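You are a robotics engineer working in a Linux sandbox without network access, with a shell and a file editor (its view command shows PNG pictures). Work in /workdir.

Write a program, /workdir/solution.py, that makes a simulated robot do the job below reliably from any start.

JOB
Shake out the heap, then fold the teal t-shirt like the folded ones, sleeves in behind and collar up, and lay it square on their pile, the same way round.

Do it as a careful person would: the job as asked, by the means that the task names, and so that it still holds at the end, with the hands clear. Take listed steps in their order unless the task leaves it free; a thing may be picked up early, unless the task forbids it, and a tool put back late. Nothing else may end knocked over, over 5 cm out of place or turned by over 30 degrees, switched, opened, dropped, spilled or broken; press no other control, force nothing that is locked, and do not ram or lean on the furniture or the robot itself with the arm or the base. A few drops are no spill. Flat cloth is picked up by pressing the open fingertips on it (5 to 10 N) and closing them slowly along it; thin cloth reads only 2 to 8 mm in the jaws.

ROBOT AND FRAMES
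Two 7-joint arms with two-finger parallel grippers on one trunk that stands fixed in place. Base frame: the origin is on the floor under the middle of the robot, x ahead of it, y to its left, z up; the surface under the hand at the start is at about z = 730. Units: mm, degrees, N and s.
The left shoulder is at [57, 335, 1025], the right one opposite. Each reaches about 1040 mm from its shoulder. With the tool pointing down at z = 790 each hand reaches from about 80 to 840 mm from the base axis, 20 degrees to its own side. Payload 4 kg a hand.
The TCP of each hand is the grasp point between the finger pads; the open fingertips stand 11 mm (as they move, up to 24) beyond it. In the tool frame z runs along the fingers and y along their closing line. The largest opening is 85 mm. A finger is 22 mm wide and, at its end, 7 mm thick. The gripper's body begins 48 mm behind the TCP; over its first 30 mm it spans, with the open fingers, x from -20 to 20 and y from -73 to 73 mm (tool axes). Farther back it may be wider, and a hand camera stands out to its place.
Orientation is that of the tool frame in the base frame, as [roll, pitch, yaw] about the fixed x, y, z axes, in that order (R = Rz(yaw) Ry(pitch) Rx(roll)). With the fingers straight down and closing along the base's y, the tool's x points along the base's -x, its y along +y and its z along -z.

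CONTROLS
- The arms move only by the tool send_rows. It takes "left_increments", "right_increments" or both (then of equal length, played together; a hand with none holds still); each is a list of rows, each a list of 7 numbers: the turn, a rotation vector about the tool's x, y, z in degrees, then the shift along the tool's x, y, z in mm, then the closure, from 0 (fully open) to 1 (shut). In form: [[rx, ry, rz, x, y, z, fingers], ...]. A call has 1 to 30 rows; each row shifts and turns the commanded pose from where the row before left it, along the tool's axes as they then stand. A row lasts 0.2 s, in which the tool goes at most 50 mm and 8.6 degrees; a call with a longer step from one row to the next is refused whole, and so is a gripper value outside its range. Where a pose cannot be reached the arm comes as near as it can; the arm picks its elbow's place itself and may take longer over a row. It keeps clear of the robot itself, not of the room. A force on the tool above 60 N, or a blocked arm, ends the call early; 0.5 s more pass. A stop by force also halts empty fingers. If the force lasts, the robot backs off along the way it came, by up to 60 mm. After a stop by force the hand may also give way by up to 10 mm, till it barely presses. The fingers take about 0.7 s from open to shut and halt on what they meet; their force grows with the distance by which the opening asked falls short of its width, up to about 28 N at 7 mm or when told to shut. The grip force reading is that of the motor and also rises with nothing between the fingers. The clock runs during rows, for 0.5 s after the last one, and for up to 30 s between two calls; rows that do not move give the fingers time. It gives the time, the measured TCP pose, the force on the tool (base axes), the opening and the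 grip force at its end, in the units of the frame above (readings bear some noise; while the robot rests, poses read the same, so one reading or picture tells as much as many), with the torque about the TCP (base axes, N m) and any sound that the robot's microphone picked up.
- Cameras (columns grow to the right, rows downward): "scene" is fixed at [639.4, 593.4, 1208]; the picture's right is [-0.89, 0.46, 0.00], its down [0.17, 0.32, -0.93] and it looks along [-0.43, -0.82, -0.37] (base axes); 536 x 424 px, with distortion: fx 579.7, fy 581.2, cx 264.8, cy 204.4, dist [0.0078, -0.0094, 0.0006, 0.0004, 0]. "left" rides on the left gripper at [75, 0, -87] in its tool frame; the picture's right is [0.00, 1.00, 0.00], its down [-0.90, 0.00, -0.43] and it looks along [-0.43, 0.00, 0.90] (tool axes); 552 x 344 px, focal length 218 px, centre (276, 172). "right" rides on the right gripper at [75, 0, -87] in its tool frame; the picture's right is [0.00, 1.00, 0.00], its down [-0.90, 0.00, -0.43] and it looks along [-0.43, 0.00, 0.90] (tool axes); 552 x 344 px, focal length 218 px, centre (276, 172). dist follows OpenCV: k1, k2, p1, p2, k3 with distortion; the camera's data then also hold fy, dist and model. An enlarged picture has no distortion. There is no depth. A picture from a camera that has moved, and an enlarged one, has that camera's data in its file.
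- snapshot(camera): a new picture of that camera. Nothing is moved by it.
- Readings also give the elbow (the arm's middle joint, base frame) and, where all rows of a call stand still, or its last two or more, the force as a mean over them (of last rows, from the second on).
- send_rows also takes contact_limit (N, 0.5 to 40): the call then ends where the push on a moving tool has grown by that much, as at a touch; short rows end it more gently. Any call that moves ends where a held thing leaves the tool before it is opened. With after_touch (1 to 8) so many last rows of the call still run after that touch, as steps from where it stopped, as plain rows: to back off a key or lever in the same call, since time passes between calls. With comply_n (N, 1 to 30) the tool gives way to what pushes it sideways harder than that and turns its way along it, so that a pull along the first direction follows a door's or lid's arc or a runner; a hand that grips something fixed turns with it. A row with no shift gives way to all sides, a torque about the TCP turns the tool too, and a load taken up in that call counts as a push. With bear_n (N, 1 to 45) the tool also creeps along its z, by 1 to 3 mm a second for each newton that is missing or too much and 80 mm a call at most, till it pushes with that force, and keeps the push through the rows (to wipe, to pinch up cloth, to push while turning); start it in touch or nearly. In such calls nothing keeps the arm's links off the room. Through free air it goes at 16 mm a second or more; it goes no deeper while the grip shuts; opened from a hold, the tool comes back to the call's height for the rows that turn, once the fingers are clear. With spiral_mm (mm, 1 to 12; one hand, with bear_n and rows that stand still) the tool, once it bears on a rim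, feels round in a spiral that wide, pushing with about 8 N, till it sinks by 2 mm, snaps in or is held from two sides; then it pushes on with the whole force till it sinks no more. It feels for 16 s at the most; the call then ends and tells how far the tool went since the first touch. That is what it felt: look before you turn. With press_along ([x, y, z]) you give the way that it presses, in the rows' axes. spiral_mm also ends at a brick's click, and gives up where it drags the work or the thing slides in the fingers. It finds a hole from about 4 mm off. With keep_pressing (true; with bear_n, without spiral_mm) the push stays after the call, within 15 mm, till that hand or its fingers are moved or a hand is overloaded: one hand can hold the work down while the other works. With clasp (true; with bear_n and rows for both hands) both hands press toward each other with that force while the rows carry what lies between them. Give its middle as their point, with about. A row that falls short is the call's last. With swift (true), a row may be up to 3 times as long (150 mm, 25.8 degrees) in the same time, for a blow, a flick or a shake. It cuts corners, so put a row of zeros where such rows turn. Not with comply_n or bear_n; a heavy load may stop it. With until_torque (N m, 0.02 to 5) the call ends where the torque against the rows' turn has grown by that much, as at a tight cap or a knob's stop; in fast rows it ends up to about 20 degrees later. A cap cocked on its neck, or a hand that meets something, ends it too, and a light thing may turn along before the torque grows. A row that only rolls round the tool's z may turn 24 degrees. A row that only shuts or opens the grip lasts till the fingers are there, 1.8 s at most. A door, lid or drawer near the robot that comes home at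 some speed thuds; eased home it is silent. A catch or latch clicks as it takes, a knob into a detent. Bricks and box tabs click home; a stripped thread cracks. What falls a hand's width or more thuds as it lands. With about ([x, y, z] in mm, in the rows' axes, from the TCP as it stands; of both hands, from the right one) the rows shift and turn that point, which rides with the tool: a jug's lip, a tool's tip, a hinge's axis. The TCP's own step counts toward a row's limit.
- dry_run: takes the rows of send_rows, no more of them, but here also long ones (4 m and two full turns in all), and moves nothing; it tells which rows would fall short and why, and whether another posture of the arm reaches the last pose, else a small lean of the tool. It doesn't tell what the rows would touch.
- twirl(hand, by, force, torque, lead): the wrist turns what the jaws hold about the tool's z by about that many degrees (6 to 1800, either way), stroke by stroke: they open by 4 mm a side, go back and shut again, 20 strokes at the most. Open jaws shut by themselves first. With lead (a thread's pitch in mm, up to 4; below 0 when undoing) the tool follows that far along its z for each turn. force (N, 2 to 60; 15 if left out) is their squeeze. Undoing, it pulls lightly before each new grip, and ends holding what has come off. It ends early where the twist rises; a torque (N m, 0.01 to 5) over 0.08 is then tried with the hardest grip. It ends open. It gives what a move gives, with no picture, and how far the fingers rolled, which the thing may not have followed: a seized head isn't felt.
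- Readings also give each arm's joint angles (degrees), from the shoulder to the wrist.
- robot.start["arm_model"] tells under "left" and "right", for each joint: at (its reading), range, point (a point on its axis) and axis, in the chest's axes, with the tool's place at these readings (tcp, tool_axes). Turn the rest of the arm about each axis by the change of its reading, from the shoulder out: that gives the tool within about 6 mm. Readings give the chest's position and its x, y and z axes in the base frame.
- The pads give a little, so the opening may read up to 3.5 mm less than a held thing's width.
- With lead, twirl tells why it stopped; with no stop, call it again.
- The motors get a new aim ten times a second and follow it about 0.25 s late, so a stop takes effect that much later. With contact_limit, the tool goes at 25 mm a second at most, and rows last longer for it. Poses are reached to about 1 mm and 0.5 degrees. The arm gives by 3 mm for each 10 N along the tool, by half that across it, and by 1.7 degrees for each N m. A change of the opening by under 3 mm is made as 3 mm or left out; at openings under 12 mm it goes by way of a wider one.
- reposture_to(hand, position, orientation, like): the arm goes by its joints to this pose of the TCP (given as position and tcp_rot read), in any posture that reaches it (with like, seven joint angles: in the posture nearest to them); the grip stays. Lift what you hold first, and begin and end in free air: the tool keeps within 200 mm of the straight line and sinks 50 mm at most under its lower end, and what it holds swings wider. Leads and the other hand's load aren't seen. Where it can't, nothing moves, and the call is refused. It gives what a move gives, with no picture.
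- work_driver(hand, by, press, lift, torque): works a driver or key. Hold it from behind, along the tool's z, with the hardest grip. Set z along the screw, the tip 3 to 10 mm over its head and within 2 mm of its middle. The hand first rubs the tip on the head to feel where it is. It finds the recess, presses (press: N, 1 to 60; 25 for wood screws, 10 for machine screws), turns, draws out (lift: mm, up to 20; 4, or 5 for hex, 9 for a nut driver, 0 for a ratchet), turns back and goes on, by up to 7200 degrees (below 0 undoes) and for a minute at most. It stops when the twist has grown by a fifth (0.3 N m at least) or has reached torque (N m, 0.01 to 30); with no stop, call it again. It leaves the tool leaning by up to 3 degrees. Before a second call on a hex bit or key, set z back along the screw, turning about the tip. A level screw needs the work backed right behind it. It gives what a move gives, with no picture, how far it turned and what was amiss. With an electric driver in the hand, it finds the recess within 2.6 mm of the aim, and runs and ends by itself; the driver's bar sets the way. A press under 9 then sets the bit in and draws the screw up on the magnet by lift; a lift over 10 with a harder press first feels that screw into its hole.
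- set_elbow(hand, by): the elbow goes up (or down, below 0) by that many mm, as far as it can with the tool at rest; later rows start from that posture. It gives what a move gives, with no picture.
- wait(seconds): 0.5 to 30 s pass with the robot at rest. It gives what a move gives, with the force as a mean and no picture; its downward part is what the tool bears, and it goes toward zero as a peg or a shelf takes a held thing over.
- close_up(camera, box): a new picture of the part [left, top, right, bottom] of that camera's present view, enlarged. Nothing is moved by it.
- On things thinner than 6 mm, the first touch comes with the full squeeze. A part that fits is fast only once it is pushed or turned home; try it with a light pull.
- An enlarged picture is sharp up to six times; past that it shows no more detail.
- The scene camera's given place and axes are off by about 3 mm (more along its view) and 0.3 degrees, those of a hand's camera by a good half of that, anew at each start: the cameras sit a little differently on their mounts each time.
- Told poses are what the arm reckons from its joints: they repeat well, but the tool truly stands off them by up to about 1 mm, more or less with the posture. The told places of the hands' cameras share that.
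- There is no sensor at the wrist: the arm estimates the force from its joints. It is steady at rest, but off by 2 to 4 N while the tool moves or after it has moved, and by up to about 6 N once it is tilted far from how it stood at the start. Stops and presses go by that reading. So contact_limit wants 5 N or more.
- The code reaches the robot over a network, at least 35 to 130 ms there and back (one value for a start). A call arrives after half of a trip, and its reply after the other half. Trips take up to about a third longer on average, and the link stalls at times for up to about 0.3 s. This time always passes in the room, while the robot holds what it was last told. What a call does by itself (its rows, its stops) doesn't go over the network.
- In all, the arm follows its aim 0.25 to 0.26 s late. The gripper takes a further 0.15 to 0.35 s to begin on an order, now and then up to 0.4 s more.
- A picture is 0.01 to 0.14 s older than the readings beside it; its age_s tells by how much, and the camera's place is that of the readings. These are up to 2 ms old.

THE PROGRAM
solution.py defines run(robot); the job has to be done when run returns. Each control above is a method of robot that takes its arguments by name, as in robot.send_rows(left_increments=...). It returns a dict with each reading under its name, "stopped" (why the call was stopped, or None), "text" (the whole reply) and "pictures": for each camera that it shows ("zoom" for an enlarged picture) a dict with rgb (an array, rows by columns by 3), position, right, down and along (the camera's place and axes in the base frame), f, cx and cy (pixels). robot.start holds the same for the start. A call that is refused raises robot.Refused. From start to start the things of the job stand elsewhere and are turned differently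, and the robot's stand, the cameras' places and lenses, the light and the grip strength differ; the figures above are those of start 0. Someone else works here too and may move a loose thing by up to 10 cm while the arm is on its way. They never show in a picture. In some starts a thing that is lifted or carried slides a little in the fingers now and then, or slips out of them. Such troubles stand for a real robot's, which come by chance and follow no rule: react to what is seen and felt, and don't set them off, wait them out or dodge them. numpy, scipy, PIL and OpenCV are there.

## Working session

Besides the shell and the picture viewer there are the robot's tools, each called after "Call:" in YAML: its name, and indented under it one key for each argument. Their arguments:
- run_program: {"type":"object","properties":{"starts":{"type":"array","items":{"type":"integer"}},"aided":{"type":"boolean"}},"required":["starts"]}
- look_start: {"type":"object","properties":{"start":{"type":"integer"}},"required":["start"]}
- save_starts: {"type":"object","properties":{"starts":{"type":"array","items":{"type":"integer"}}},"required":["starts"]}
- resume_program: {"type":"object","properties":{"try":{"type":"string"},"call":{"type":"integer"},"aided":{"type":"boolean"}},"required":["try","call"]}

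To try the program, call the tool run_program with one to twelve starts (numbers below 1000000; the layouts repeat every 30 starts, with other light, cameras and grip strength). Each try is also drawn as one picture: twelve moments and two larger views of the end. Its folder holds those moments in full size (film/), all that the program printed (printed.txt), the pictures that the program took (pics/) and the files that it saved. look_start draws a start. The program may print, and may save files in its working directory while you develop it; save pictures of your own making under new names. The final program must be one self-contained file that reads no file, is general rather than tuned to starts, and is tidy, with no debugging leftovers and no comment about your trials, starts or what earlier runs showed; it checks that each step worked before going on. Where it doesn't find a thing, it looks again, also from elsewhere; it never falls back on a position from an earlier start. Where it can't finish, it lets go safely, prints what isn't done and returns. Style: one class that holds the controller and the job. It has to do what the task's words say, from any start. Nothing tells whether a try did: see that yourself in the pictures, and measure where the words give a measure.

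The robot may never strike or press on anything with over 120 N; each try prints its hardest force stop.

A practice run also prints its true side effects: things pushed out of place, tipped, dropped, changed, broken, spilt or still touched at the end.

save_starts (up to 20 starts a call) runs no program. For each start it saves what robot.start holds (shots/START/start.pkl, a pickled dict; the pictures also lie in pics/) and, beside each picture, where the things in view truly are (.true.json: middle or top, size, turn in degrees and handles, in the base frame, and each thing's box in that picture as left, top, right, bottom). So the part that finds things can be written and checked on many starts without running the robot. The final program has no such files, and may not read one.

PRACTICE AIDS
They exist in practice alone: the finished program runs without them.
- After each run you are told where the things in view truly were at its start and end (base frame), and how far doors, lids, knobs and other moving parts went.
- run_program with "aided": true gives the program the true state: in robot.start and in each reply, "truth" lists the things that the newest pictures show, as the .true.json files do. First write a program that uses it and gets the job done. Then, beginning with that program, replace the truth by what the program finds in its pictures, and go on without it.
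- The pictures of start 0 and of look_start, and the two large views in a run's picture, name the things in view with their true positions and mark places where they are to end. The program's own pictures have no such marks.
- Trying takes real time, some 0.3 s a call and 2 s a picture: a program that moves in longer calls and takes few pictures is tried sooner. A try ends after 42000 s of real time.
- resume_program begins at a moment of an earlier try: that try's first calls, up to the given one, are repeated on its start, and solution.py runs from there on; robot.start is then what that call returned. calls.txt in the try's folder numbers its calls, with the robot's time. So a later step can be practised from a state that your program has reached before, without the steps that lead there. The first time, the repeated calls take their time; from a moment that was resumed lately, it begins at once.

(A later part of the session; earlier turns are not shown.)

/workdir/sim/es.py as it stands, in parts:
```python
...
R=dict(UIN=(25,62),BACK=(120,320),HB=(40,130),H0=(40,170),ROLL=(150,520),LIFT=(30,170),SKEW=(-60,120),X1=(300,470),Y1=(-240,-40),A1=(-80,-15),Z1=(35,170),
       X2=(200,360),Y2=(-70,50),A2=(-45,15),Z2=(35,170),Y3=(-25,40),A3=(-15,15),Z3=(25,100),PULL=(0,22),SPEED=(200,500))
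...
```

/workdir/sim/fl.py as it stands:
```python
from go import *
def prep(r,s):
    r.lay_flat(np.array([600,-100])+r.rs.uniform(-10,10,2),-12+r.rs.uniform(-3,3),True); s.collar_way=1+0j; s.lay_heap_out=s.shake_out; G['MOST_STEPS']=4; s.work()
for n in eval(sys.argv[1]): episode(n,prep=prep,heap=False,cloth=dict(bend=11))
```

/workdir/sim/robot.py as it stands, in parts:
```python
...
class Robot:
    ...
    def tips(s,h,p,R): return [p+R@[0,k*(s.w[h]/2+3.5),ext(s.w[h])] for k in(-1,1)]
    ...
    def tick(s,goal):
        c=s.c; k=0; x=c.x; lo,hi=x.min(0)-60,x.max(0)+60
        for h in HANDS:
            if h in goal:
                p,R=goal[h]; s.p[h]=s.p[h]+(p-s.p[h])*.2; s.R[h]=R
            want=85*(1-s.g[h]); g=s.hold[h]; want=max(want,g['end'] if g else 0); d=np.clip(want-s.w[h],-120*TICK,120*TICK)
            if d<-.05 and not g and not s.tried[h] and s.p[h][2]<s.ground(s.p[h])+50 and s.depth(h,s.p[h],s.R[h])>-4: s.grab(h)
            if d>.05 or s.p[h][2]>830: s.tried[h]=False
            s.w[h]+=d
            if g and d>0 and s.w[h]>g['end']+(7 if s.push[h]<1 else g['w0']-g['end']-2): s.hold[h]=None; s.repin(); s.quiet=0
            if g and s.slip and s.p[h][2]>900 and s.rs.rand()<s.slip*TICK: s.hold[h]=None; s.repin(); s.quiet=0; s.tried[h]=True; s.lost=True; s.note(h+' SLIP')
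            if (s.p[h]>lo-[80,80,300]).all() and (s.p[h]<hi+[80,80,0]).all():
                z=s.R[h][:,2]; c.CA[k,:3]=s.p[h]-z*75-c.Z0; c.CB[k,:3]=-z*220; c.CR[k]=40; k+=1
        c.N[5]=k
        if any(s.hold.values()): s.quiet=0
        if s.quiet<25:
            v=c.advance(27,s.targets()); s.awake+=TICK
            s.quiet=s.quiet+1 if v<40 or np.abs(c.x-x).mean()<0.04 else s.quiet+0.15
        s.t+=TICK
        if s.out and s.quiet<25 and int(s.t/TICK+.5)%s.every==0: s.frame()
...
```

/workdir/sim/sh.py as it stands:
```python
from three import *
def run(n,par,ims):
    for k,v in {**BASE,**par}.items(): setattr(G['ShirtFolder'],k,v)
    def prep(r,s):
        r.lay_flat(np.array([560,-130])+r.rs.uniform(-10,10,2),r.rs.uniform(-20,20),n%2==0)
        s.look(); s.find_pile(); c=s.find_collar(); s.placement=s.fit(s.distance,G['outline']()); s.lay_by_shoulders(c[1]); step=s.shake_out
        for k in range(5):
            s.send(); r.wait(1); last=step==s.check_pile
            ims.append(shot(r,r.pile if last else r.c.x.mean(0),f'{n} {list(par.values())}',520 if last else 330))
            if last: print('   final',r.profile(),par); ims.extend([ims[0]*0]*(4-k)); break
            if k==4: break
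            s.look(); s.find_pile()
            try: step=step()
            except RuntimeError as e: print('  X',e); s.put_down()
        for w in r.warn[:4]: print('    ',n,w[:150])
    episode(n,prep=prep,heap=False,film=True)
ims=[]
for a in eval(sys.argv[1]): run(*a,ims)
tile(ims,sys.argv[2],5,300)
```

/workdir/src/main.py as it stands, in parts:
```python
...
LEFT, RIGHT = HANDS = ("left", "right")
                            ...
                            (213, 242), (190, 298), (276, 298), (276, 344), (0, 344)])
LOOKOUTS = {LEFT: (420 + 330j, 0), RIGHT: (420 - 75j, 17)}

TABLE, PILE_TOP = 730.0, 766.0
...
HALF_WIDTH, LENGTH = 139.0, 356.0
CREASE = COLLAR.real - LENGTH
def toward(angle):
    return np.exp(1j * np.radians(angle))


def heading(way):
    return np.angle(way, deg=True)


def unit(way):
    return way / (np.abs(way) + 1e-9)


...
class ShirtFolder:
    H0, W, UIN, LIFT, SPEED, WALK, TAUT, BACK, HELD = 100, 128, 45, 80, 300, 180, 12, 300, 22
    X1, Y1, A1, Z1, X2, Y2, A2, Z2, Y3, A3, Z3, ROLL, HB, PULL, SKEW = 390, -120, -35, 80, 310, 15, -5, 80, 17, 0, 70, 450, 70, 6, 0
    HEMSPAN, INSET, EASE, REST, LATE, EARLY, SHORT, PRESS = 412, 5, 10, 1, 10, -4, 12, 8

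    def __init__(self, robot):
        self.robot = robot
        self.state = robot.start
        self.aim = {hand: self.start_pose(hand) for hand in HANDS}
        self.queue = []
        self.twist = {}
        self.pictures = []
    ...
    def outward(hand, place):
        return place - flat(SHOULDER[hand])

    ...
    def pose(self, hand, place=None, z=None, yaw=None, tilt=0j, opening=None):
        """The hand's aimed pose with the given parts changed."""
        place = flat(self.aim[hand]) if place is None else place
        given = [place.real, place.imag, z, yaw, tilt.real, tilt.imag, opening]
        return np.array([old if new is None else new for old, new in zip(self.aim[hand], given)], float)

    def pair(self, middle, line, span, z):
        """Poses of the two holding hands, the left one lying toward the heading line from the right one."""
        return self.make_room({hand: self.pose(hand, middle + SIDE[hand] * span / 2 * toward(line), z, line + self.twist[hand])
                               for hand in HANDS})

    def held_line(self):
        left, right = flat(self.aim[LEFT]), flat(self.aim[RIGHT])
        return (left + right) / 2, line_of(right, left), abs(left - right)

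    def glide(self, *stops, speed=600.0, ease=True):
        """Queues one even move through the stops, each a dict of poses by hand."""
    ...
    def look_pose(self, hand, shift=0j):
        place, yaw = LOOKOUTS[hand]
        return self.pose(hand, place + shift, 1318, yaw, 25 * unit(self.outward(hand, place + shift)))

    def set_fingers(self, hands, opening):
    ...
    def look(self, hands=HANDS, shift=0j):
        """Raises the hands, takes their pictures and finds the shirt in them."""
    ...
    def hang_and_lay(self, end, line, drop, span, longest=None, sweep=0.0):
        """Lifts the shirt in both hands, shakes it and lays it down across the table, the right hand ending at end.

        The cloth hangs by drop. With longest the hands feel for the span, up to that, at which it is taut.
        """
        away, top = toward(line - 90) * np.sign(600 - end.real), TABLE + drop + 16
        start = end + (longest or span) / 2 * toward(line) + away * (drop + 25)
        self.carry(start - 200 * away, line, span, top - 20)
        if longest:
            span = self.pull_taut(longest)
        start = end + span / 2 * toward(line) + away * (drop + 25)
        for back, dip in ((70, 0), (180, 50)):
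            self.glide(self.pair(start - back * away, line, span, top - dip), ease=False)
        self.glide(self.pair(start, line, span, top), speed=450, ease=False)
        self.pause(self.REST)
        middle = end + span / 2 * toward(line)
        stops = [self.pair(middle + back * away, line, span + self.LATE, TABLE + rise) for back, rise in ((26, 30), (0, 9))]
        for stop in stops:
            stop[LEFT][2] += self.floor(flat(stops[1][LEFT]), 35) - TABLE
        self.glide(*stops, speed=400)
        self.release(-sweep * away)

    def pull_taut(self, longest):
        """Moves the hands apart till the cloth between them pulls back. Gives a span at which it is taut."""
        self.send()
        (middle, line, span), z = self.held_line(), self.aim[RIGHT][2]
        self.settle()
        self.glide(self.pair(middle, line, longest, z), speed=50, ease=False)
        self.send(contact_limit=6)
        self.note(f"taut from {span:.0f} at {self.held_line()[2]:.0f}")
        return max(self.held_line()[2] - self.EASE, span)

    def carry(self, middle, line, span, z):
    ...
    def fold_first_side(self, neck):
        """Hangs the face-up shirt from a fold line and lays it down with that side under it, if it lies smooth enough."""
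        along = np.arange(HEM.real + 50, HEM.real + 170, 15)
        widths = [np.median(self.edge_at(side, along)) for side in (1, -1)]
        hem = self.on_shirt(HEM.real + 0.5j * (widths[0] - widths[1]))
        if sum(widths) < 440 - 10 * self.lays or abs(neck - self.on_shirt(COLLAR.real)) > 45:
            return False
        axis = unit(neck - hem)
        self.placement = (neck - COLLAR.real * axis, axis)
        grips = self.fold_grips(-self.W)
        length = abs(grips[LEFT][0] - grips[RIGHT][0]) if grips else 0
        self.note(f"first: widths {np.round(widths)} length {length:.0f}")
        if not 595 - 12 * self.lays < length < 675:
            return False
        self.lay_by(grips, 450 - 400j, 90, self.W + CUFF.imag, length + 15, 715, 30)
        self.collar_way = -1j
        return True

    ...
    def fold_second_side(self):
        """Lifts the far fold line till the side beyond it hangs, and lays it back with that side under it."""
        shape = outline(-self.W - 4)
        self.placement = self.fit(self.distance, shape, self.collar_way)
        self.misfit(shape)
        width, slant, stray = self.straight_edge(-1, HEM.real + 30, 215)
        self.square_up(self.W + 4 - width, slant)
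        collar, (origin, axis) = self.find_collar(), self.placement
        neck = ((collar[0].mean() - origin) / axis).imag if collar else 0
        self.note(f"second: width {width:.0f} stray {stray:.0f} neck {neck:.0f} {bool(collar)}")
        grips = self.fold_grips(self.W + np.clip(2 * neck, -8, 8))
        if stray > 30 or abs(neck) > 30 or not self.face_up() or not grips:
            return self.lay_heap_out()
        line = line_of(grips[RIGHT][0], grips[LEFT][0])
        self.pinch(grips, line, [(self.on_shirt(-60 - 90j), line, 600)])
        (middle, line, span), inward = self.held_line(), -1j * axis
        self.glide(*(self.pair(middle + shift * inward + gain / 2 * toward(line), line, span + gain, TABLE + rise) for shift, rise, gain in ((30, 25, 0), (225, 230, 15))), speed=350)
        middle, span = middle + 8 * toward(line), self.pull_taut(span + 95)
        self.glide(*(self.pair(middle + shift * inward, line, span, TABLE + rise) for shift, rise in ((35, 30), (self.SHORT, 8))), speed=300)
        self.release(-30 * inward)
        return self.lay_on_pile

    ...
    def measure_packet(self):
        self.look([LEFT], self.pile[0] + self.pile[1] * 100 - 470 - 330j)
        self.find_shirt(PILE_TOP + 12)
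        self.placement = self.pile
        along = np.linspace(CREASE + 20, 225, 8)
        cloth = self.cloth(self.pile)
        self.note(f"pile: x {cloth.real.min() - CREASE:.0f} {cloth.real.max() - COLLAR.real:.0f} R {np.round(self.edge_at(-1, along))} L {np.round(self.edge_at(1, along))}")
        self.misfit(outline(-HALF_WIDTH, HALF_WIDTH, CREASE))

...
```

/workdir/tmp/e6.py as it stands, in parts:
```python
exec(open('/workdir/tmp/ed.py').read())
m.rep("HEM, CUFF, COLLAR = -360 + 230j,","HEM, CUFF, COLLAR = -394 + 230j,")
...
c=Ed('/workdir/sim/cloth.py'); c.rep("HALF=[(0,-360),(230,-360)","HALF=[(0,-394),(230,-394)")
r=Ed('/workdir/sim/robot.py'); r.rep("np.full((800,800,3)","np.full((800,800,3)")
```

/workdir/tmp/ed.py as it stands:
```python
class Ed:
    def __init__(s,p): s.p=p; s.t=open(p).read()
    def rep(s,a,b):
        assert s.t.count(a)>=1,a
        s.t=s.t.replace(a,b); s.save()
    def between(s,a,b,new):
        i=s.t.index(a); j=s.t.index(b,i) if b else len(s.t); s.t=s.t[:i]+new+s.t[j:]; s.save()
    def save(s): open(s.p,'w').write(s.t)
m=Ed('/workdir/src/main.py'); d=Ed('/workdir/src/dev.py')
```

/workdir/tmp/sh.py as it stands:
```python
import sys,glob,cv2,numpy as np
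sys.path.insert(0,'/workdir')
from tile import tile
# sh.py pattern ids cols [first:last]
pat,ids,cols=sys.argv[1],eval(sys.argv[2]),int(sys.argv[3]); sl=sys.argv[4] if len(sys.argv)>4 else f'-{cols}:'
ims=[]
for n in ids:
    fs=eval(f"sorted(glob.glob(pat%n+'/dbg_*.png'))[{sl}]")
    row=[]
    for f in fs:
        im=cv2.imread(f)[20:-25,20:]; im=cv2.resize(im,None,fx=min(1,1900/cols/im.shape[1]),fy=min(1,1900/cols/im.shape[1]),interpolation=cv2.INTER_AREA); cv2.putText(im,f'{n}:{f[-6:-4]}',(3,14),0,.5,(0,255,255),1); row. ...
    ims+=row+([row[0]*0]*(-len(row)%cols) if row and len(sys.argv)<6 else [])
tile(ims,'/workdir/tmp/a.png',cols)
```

View /workdir/tmp/a.png

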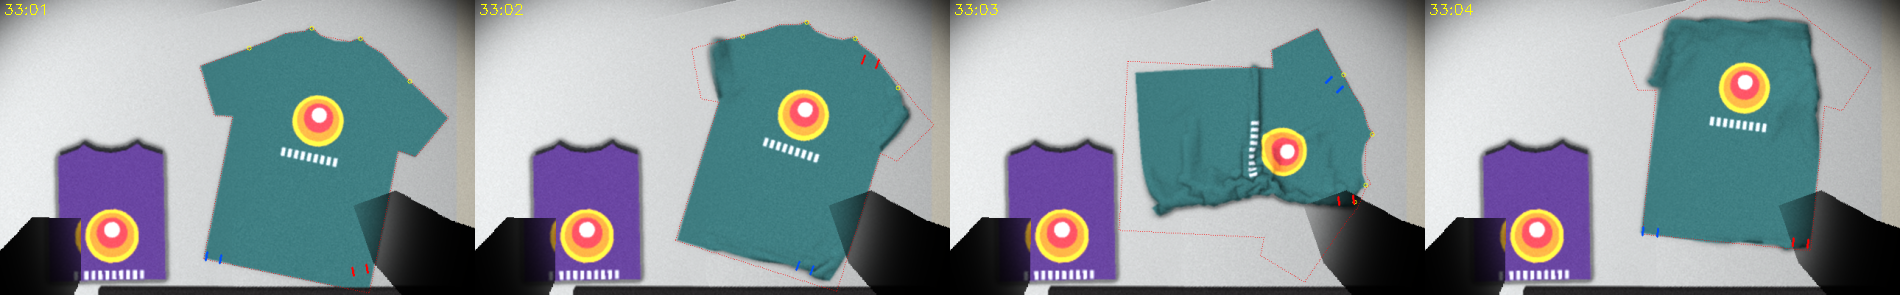

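```bash
cd /workdir; python3 - <<'E'
exec(open('/workdir/tmp/ed.py').read())
m.rep("""        if longest:
            span = self.pull_taut(longest)
""","""        span, last = self.pull_taut(longest) if longest else (span, span + self.LATE)
""")
m.rep("""        middle = end + span / 2 * toward(line)
        stops = [self.pair(middle + back * away, line, span + self.LATE, TABLE + rise) for back, rise in ((26, 30), (0, 9))]
""","""        middle = end + (span + last) / 4 * toward(line)
        stops = [self.pair(middle + back * away, line, width, TABLE + rise) for back, rise, width in ((26, 30, max(span, last)), (0, 9, last))]
""")
m.rep("Gives a span at which it is taut.","Gives spans at which it is taut and at ease.")
m.rep("""        return max(self.held_line()[2] - self.EASE, span)
""","""        taut = self.held_line()[2]
        return max(taut - self.EASE, span), max(taut - 35, span)
""")
m.rep("""        middle, span = middle + 8 * toward(line), self.pull_taut(span + 95)
        self.glide(*(self.pair(middle + shift * inward, line, span, TABLE + rise) for shift, rise in ((35, 30), (self.SHORT, 8))), speed=300)
""","""        middle, (taut, last) = middle + 8 * toward(line), self.pull_taut(span + 95)
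        self.glide(*(self.pair(middle + shift * inward, line, width, TABLE + rise) for shift, rise, width in ((35, 30, taut), (self.SHORT, 8, last))), speed=300)
""")
e=Ed('/workdir/sim/fl.py'); e.rep('[600,-100]','[650,-100]')
E
cd sim; time python3 fl.py "[33,40]"; grep -hE "##|taut|first|second|strip|pile:|XX|>> (lay|fold|pat)" ../tmp/sim/{33,40}/log.txt | cut -c1-200; cd ..; python3 tmp/sh.py tmp/sim/%d "[33,40]" 5 "[0,1,2,4,-1]" 2>/dev/null || python3 tmp/sh.py tmp/sim/%d "[33,40]" 6 "0:6"
```

```text
33 {'ok': False, 'edges': [-0.0, 7.0, -14.0, 7.0], 'neck': [144.0, 9.0], 'up': 0.93, 'top': 0.99, 'wob': 37, 'zmax': 834, 't': 148, 'awake': 28, 'calls': 35} 26s []
40 {'ok': False, 'edges': [-6.0, 4.0, -10.0, 17.0], 'neck': [135.0, 17.0], 'up': 0.93, 'top': 1.0, 'wob': 29, 'zmax': 824, 't': 132, 'awake': 28, 'calls': 32} 26s []
[    1 c  11.9] >> fold_first_side ((919-163j),)
[    1 c  11.9] first: widths [230. 232.] length 621
[    4 c  32.6] taut from 632 at 706
[    7 c  51.2] >> fold_second_side 
[    8 c  51.2] second: width 130 stray 10 neck -12 True
[   10 c  71.1] taut from 618 at 685
[   12 c  87.5] >> lay_on_pile 
[   13 c  87.5] strip: widths [134. 134.] slants [ 0.015 -0.013] strays [5. 4.] crease -85
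[   25 c 131.9] pile: x 2 0 R [107. 109. 149. 149. 151. 137. 133. 131.] L [135. 133. 137. 137. 135. 135. 131. 127.]
[   25 c 131.9] >> pat (-1, array([ 63., 109.]))
[   26 c 148.4] pile: x 2 0 R [107. 109. 149. 149. 151. 137. 133. 131.] L [135. 133. 137. 137. 135. 135. 131. 127.]
[    1 c  11.9] >> fold_first_side ((923-154j),)
[    1 c  11.9] first: widths [231. 231.] length 621
[    3 c  32.6] taut from 632 at 703
[    7 c  51.2] >> fold_second_side 
[    8 c  51.2] second: width 129 stray 10 neck -6 True
[   10 c  70.9] taut from 628 at 692
[   12 c  87.3] >> lay_on_pile 
[   13 c  87.3] strip: widths [133. 134.] slants [ 0.005 -0.013] strays [3. 6.] crease -83
[   26 c 132.4] pile: x -8 -4 R [130. 137. 141. 142. 142. 141. 136. 127.] L [139. 139. 142. 144. 145. 145. 144. 149.]
real	0m53.260s
user	0m34.473s
sys	0m0.667s
```

View /workdir/tmp/a.png

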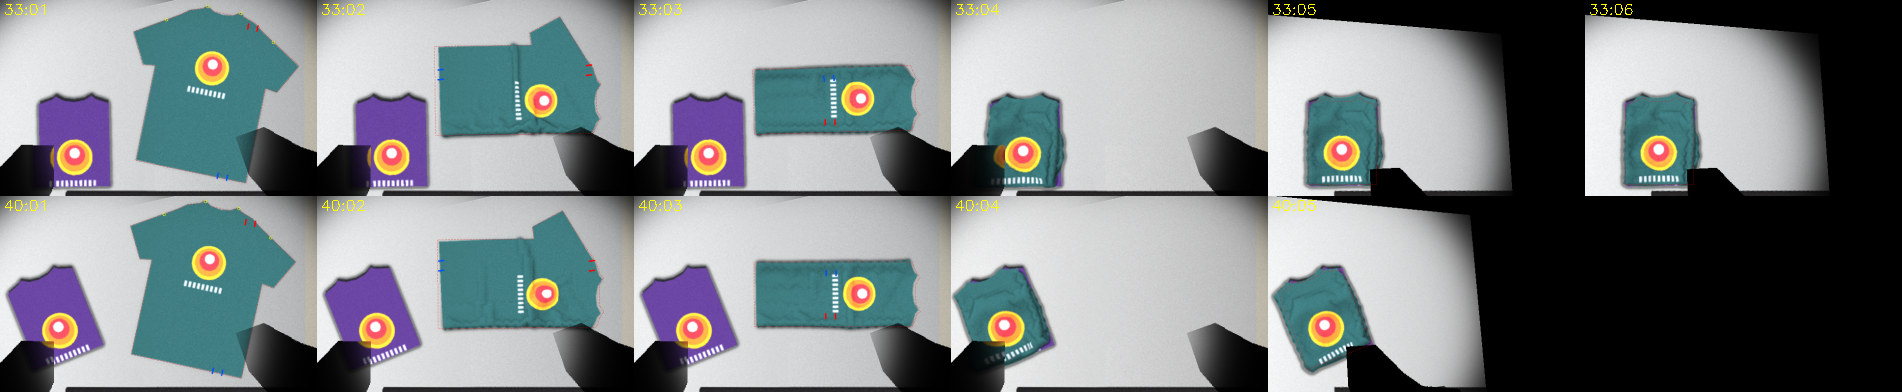

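```bash
cd /workdir; python3 - <<'E'
exec(open('/workdir/tmp/ed.py').read())
m.rep("(420 - 75j, 17)","(420 - 75j, -19)")
m.rep("""        place, yaw = LOOKOUTS[hand]
        return self.pose(hand, place + shift, 1318, yaw, 25 * unit(self.outward(hand, place + shift)))
""","""        place, turn = LOOKOUTS[hand]
        out = self.outward(hand, place + shift)
        return self.pose(hand, place + shift, 1318, heading(out) + turn, 25 * unit(out))
""")
m.rep("self.look([LEFT], self.pile[0] + self.pile[1] * 100 - 470 - 330j)","""middle = self.pile[0] + self.pile[1] * (CREASE + LENGTH / 2)
        self.look([LEFT], middle - 80 * unit(self.outward(LEFT, middle)) - LOOKOUTS[LEFT][0])""")
m.rep("length + 15, 715, 30)","length + 15, self.LONGEST, 30)"); m.rep("self.pull_taut(span + 95)","self.pull_taut(max(self.LONGEST, span + 30))")
m.rep("SHORT, PRESS = 412, 5, 10, 1, 10, -4, 12, 8","SHORT, PRESS, LONGEST = 412, 5, 10, 1, 10, -4, 12, 8, 670")
r=Ed('/workdir/sim/robot.py')
r.rep("c.CR[k]=40; k+=1\n","""c.CR[k]=40; k+=1
                if s.w[h]>80 and not s.hold[h]:
                    for t in s.tips(h,s.p[h],s.R[h]): c.CA[k,:3]=t-z*4-c.Z0; c.CB[k,:3]=-z*50; c.CR[k]=14; k+=1; s.quiet=0 if t[2]<800 else s.quiet
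""")
E
cd sim; time python3 fl.py "[33,41]"; grep -hE "##|taut|first|second|strip|pile:|XX|>> (pat)" ../tmp/sim/{33,41}/log.txt | cut -c1-200; cd ..; python3 tmp/sh.py tmp/sim/%d "[33,41]" 5 "1:6"; cd sim;  python3 es.py /workdir/tmp/es1.jsonl show
```

```text
33 {'ok': False, 'edges': [-3.0, 6.0, 2.0, 14.0], 'neck': [137.0, 22.0], 'up': 0.94, 'top': 1.0, 'wob': 24, 'zmax': 819, 't': 130, 'awake': 27, 'calls': 32} 26s []
41 {'ok': False, 'edges': [-5.0, -3.0, -16.0, 22.0], 'neck': [125.0, 25.0], 'up': 0.92, 'top': 0.98, 'wob': 72, 'zmax': 818, 't': 157, 'awake': 33, 'calls': 37} 34s []
[    2 c  11.9] >> fold_first_side ((919-163j),)
[    2 c  11.9] first: widths [230. 232.] length 621
[    4 c  32.0] taut from 632 at 670
[    8 c  50.6] >> fold_second_side 
[    8 c  50.6] second: width 131 stray 4 neck -6 True
[   10 c  69.8] taut from 634 at 670
[   13 c  86.2] strip: widths [131. 131.] slants [-0.     0.007] strays [2. 2.] crease -84
[   26 c 130.7] pile: x -1 -1 R [135. 135. 137. 137. 137. 135. 133. 115.] L [133. 139. 141. 139. 139. 139. 137. 135.]
[    2 c  11.9] >> fold_first_side ((915-161j),)
[    2 c  11.9] first: widths [231. 231.] length 619
[    4 c  32.0] taut from 630 at 670
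[    8 c  50.6] >> fold_second_side 
[    8 c  50.6] second: width 131 stray 4 neck -6 True
[   10 c  69.8] taut from 636 at 670
[   13 c  86.2] strip: widths [132. 132.] slants [0. 0.] strays [4. 2.] crease -80
[   26 c 130.7] pile: x -6 -9 R [141. 143. 144. 146. 141. 143. 117.  86.] L [137. 141. 144. 146. 154. 155. 149. 132.]
[   26 c 130.7] >> pat (1, array([ 97, 143]))
[   26 c 136.8] >> pat (-1, array([ 88, 134]))
[   33 c 157.6] pile: x -4 -11 R [141. 149. 148. 148. 140. 143. 123.  98.] L [137. 145. 154. 152. 154. 151. 151. 132.]
142 [np.float64(36.7), np.float64(30.2)]
dict(UIN=43,BACK=242,HB=75,H0=113,ROLL=416,LIFT=117,SKEW=20,X1=404,Y1=-143,A1=-45,Z1=99,X2=276,Y2=-24,A2=-10,Z2=77,Y3=7,A3=-4,Z3=79,PULL=10,SPEED=395)
{'UIN': 4.0, 'BACK': 42.0, 'HB': 21.0, 'H0': 30.0, 'ROLL': 80.0, 'LIFT': 29.0, 'SKEW': 23.0, 'X1': 27.0, 'Y1': 27.0, 'A1': 11.0, 'Z1': 30.0, 'X2': 45.0, 'Y2': 34.0, 'A2': 13.0, 'Z2': 29.0, 'Y3': 11.0, 'A3': 5.0, 'Z3': 9.0, 'PULL': 3.0, 'SPEED': 74.0}
n {3: np.float64(30.2), 5: np.float64(30.9), 10: np.float64(31.2), 11: np.float64(36.7), 18: np.float64(35.6), 25: np.float64(33.1)}
lay {None: np.float64(27.6), 1: np.float64(45.9), 2: np.float64(29.5)}
bend {9: np.float64(31.6), 13: np.float64(34.3)}
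real	1m1.068s
user	0m39.771s
sys	0m0.759s
```

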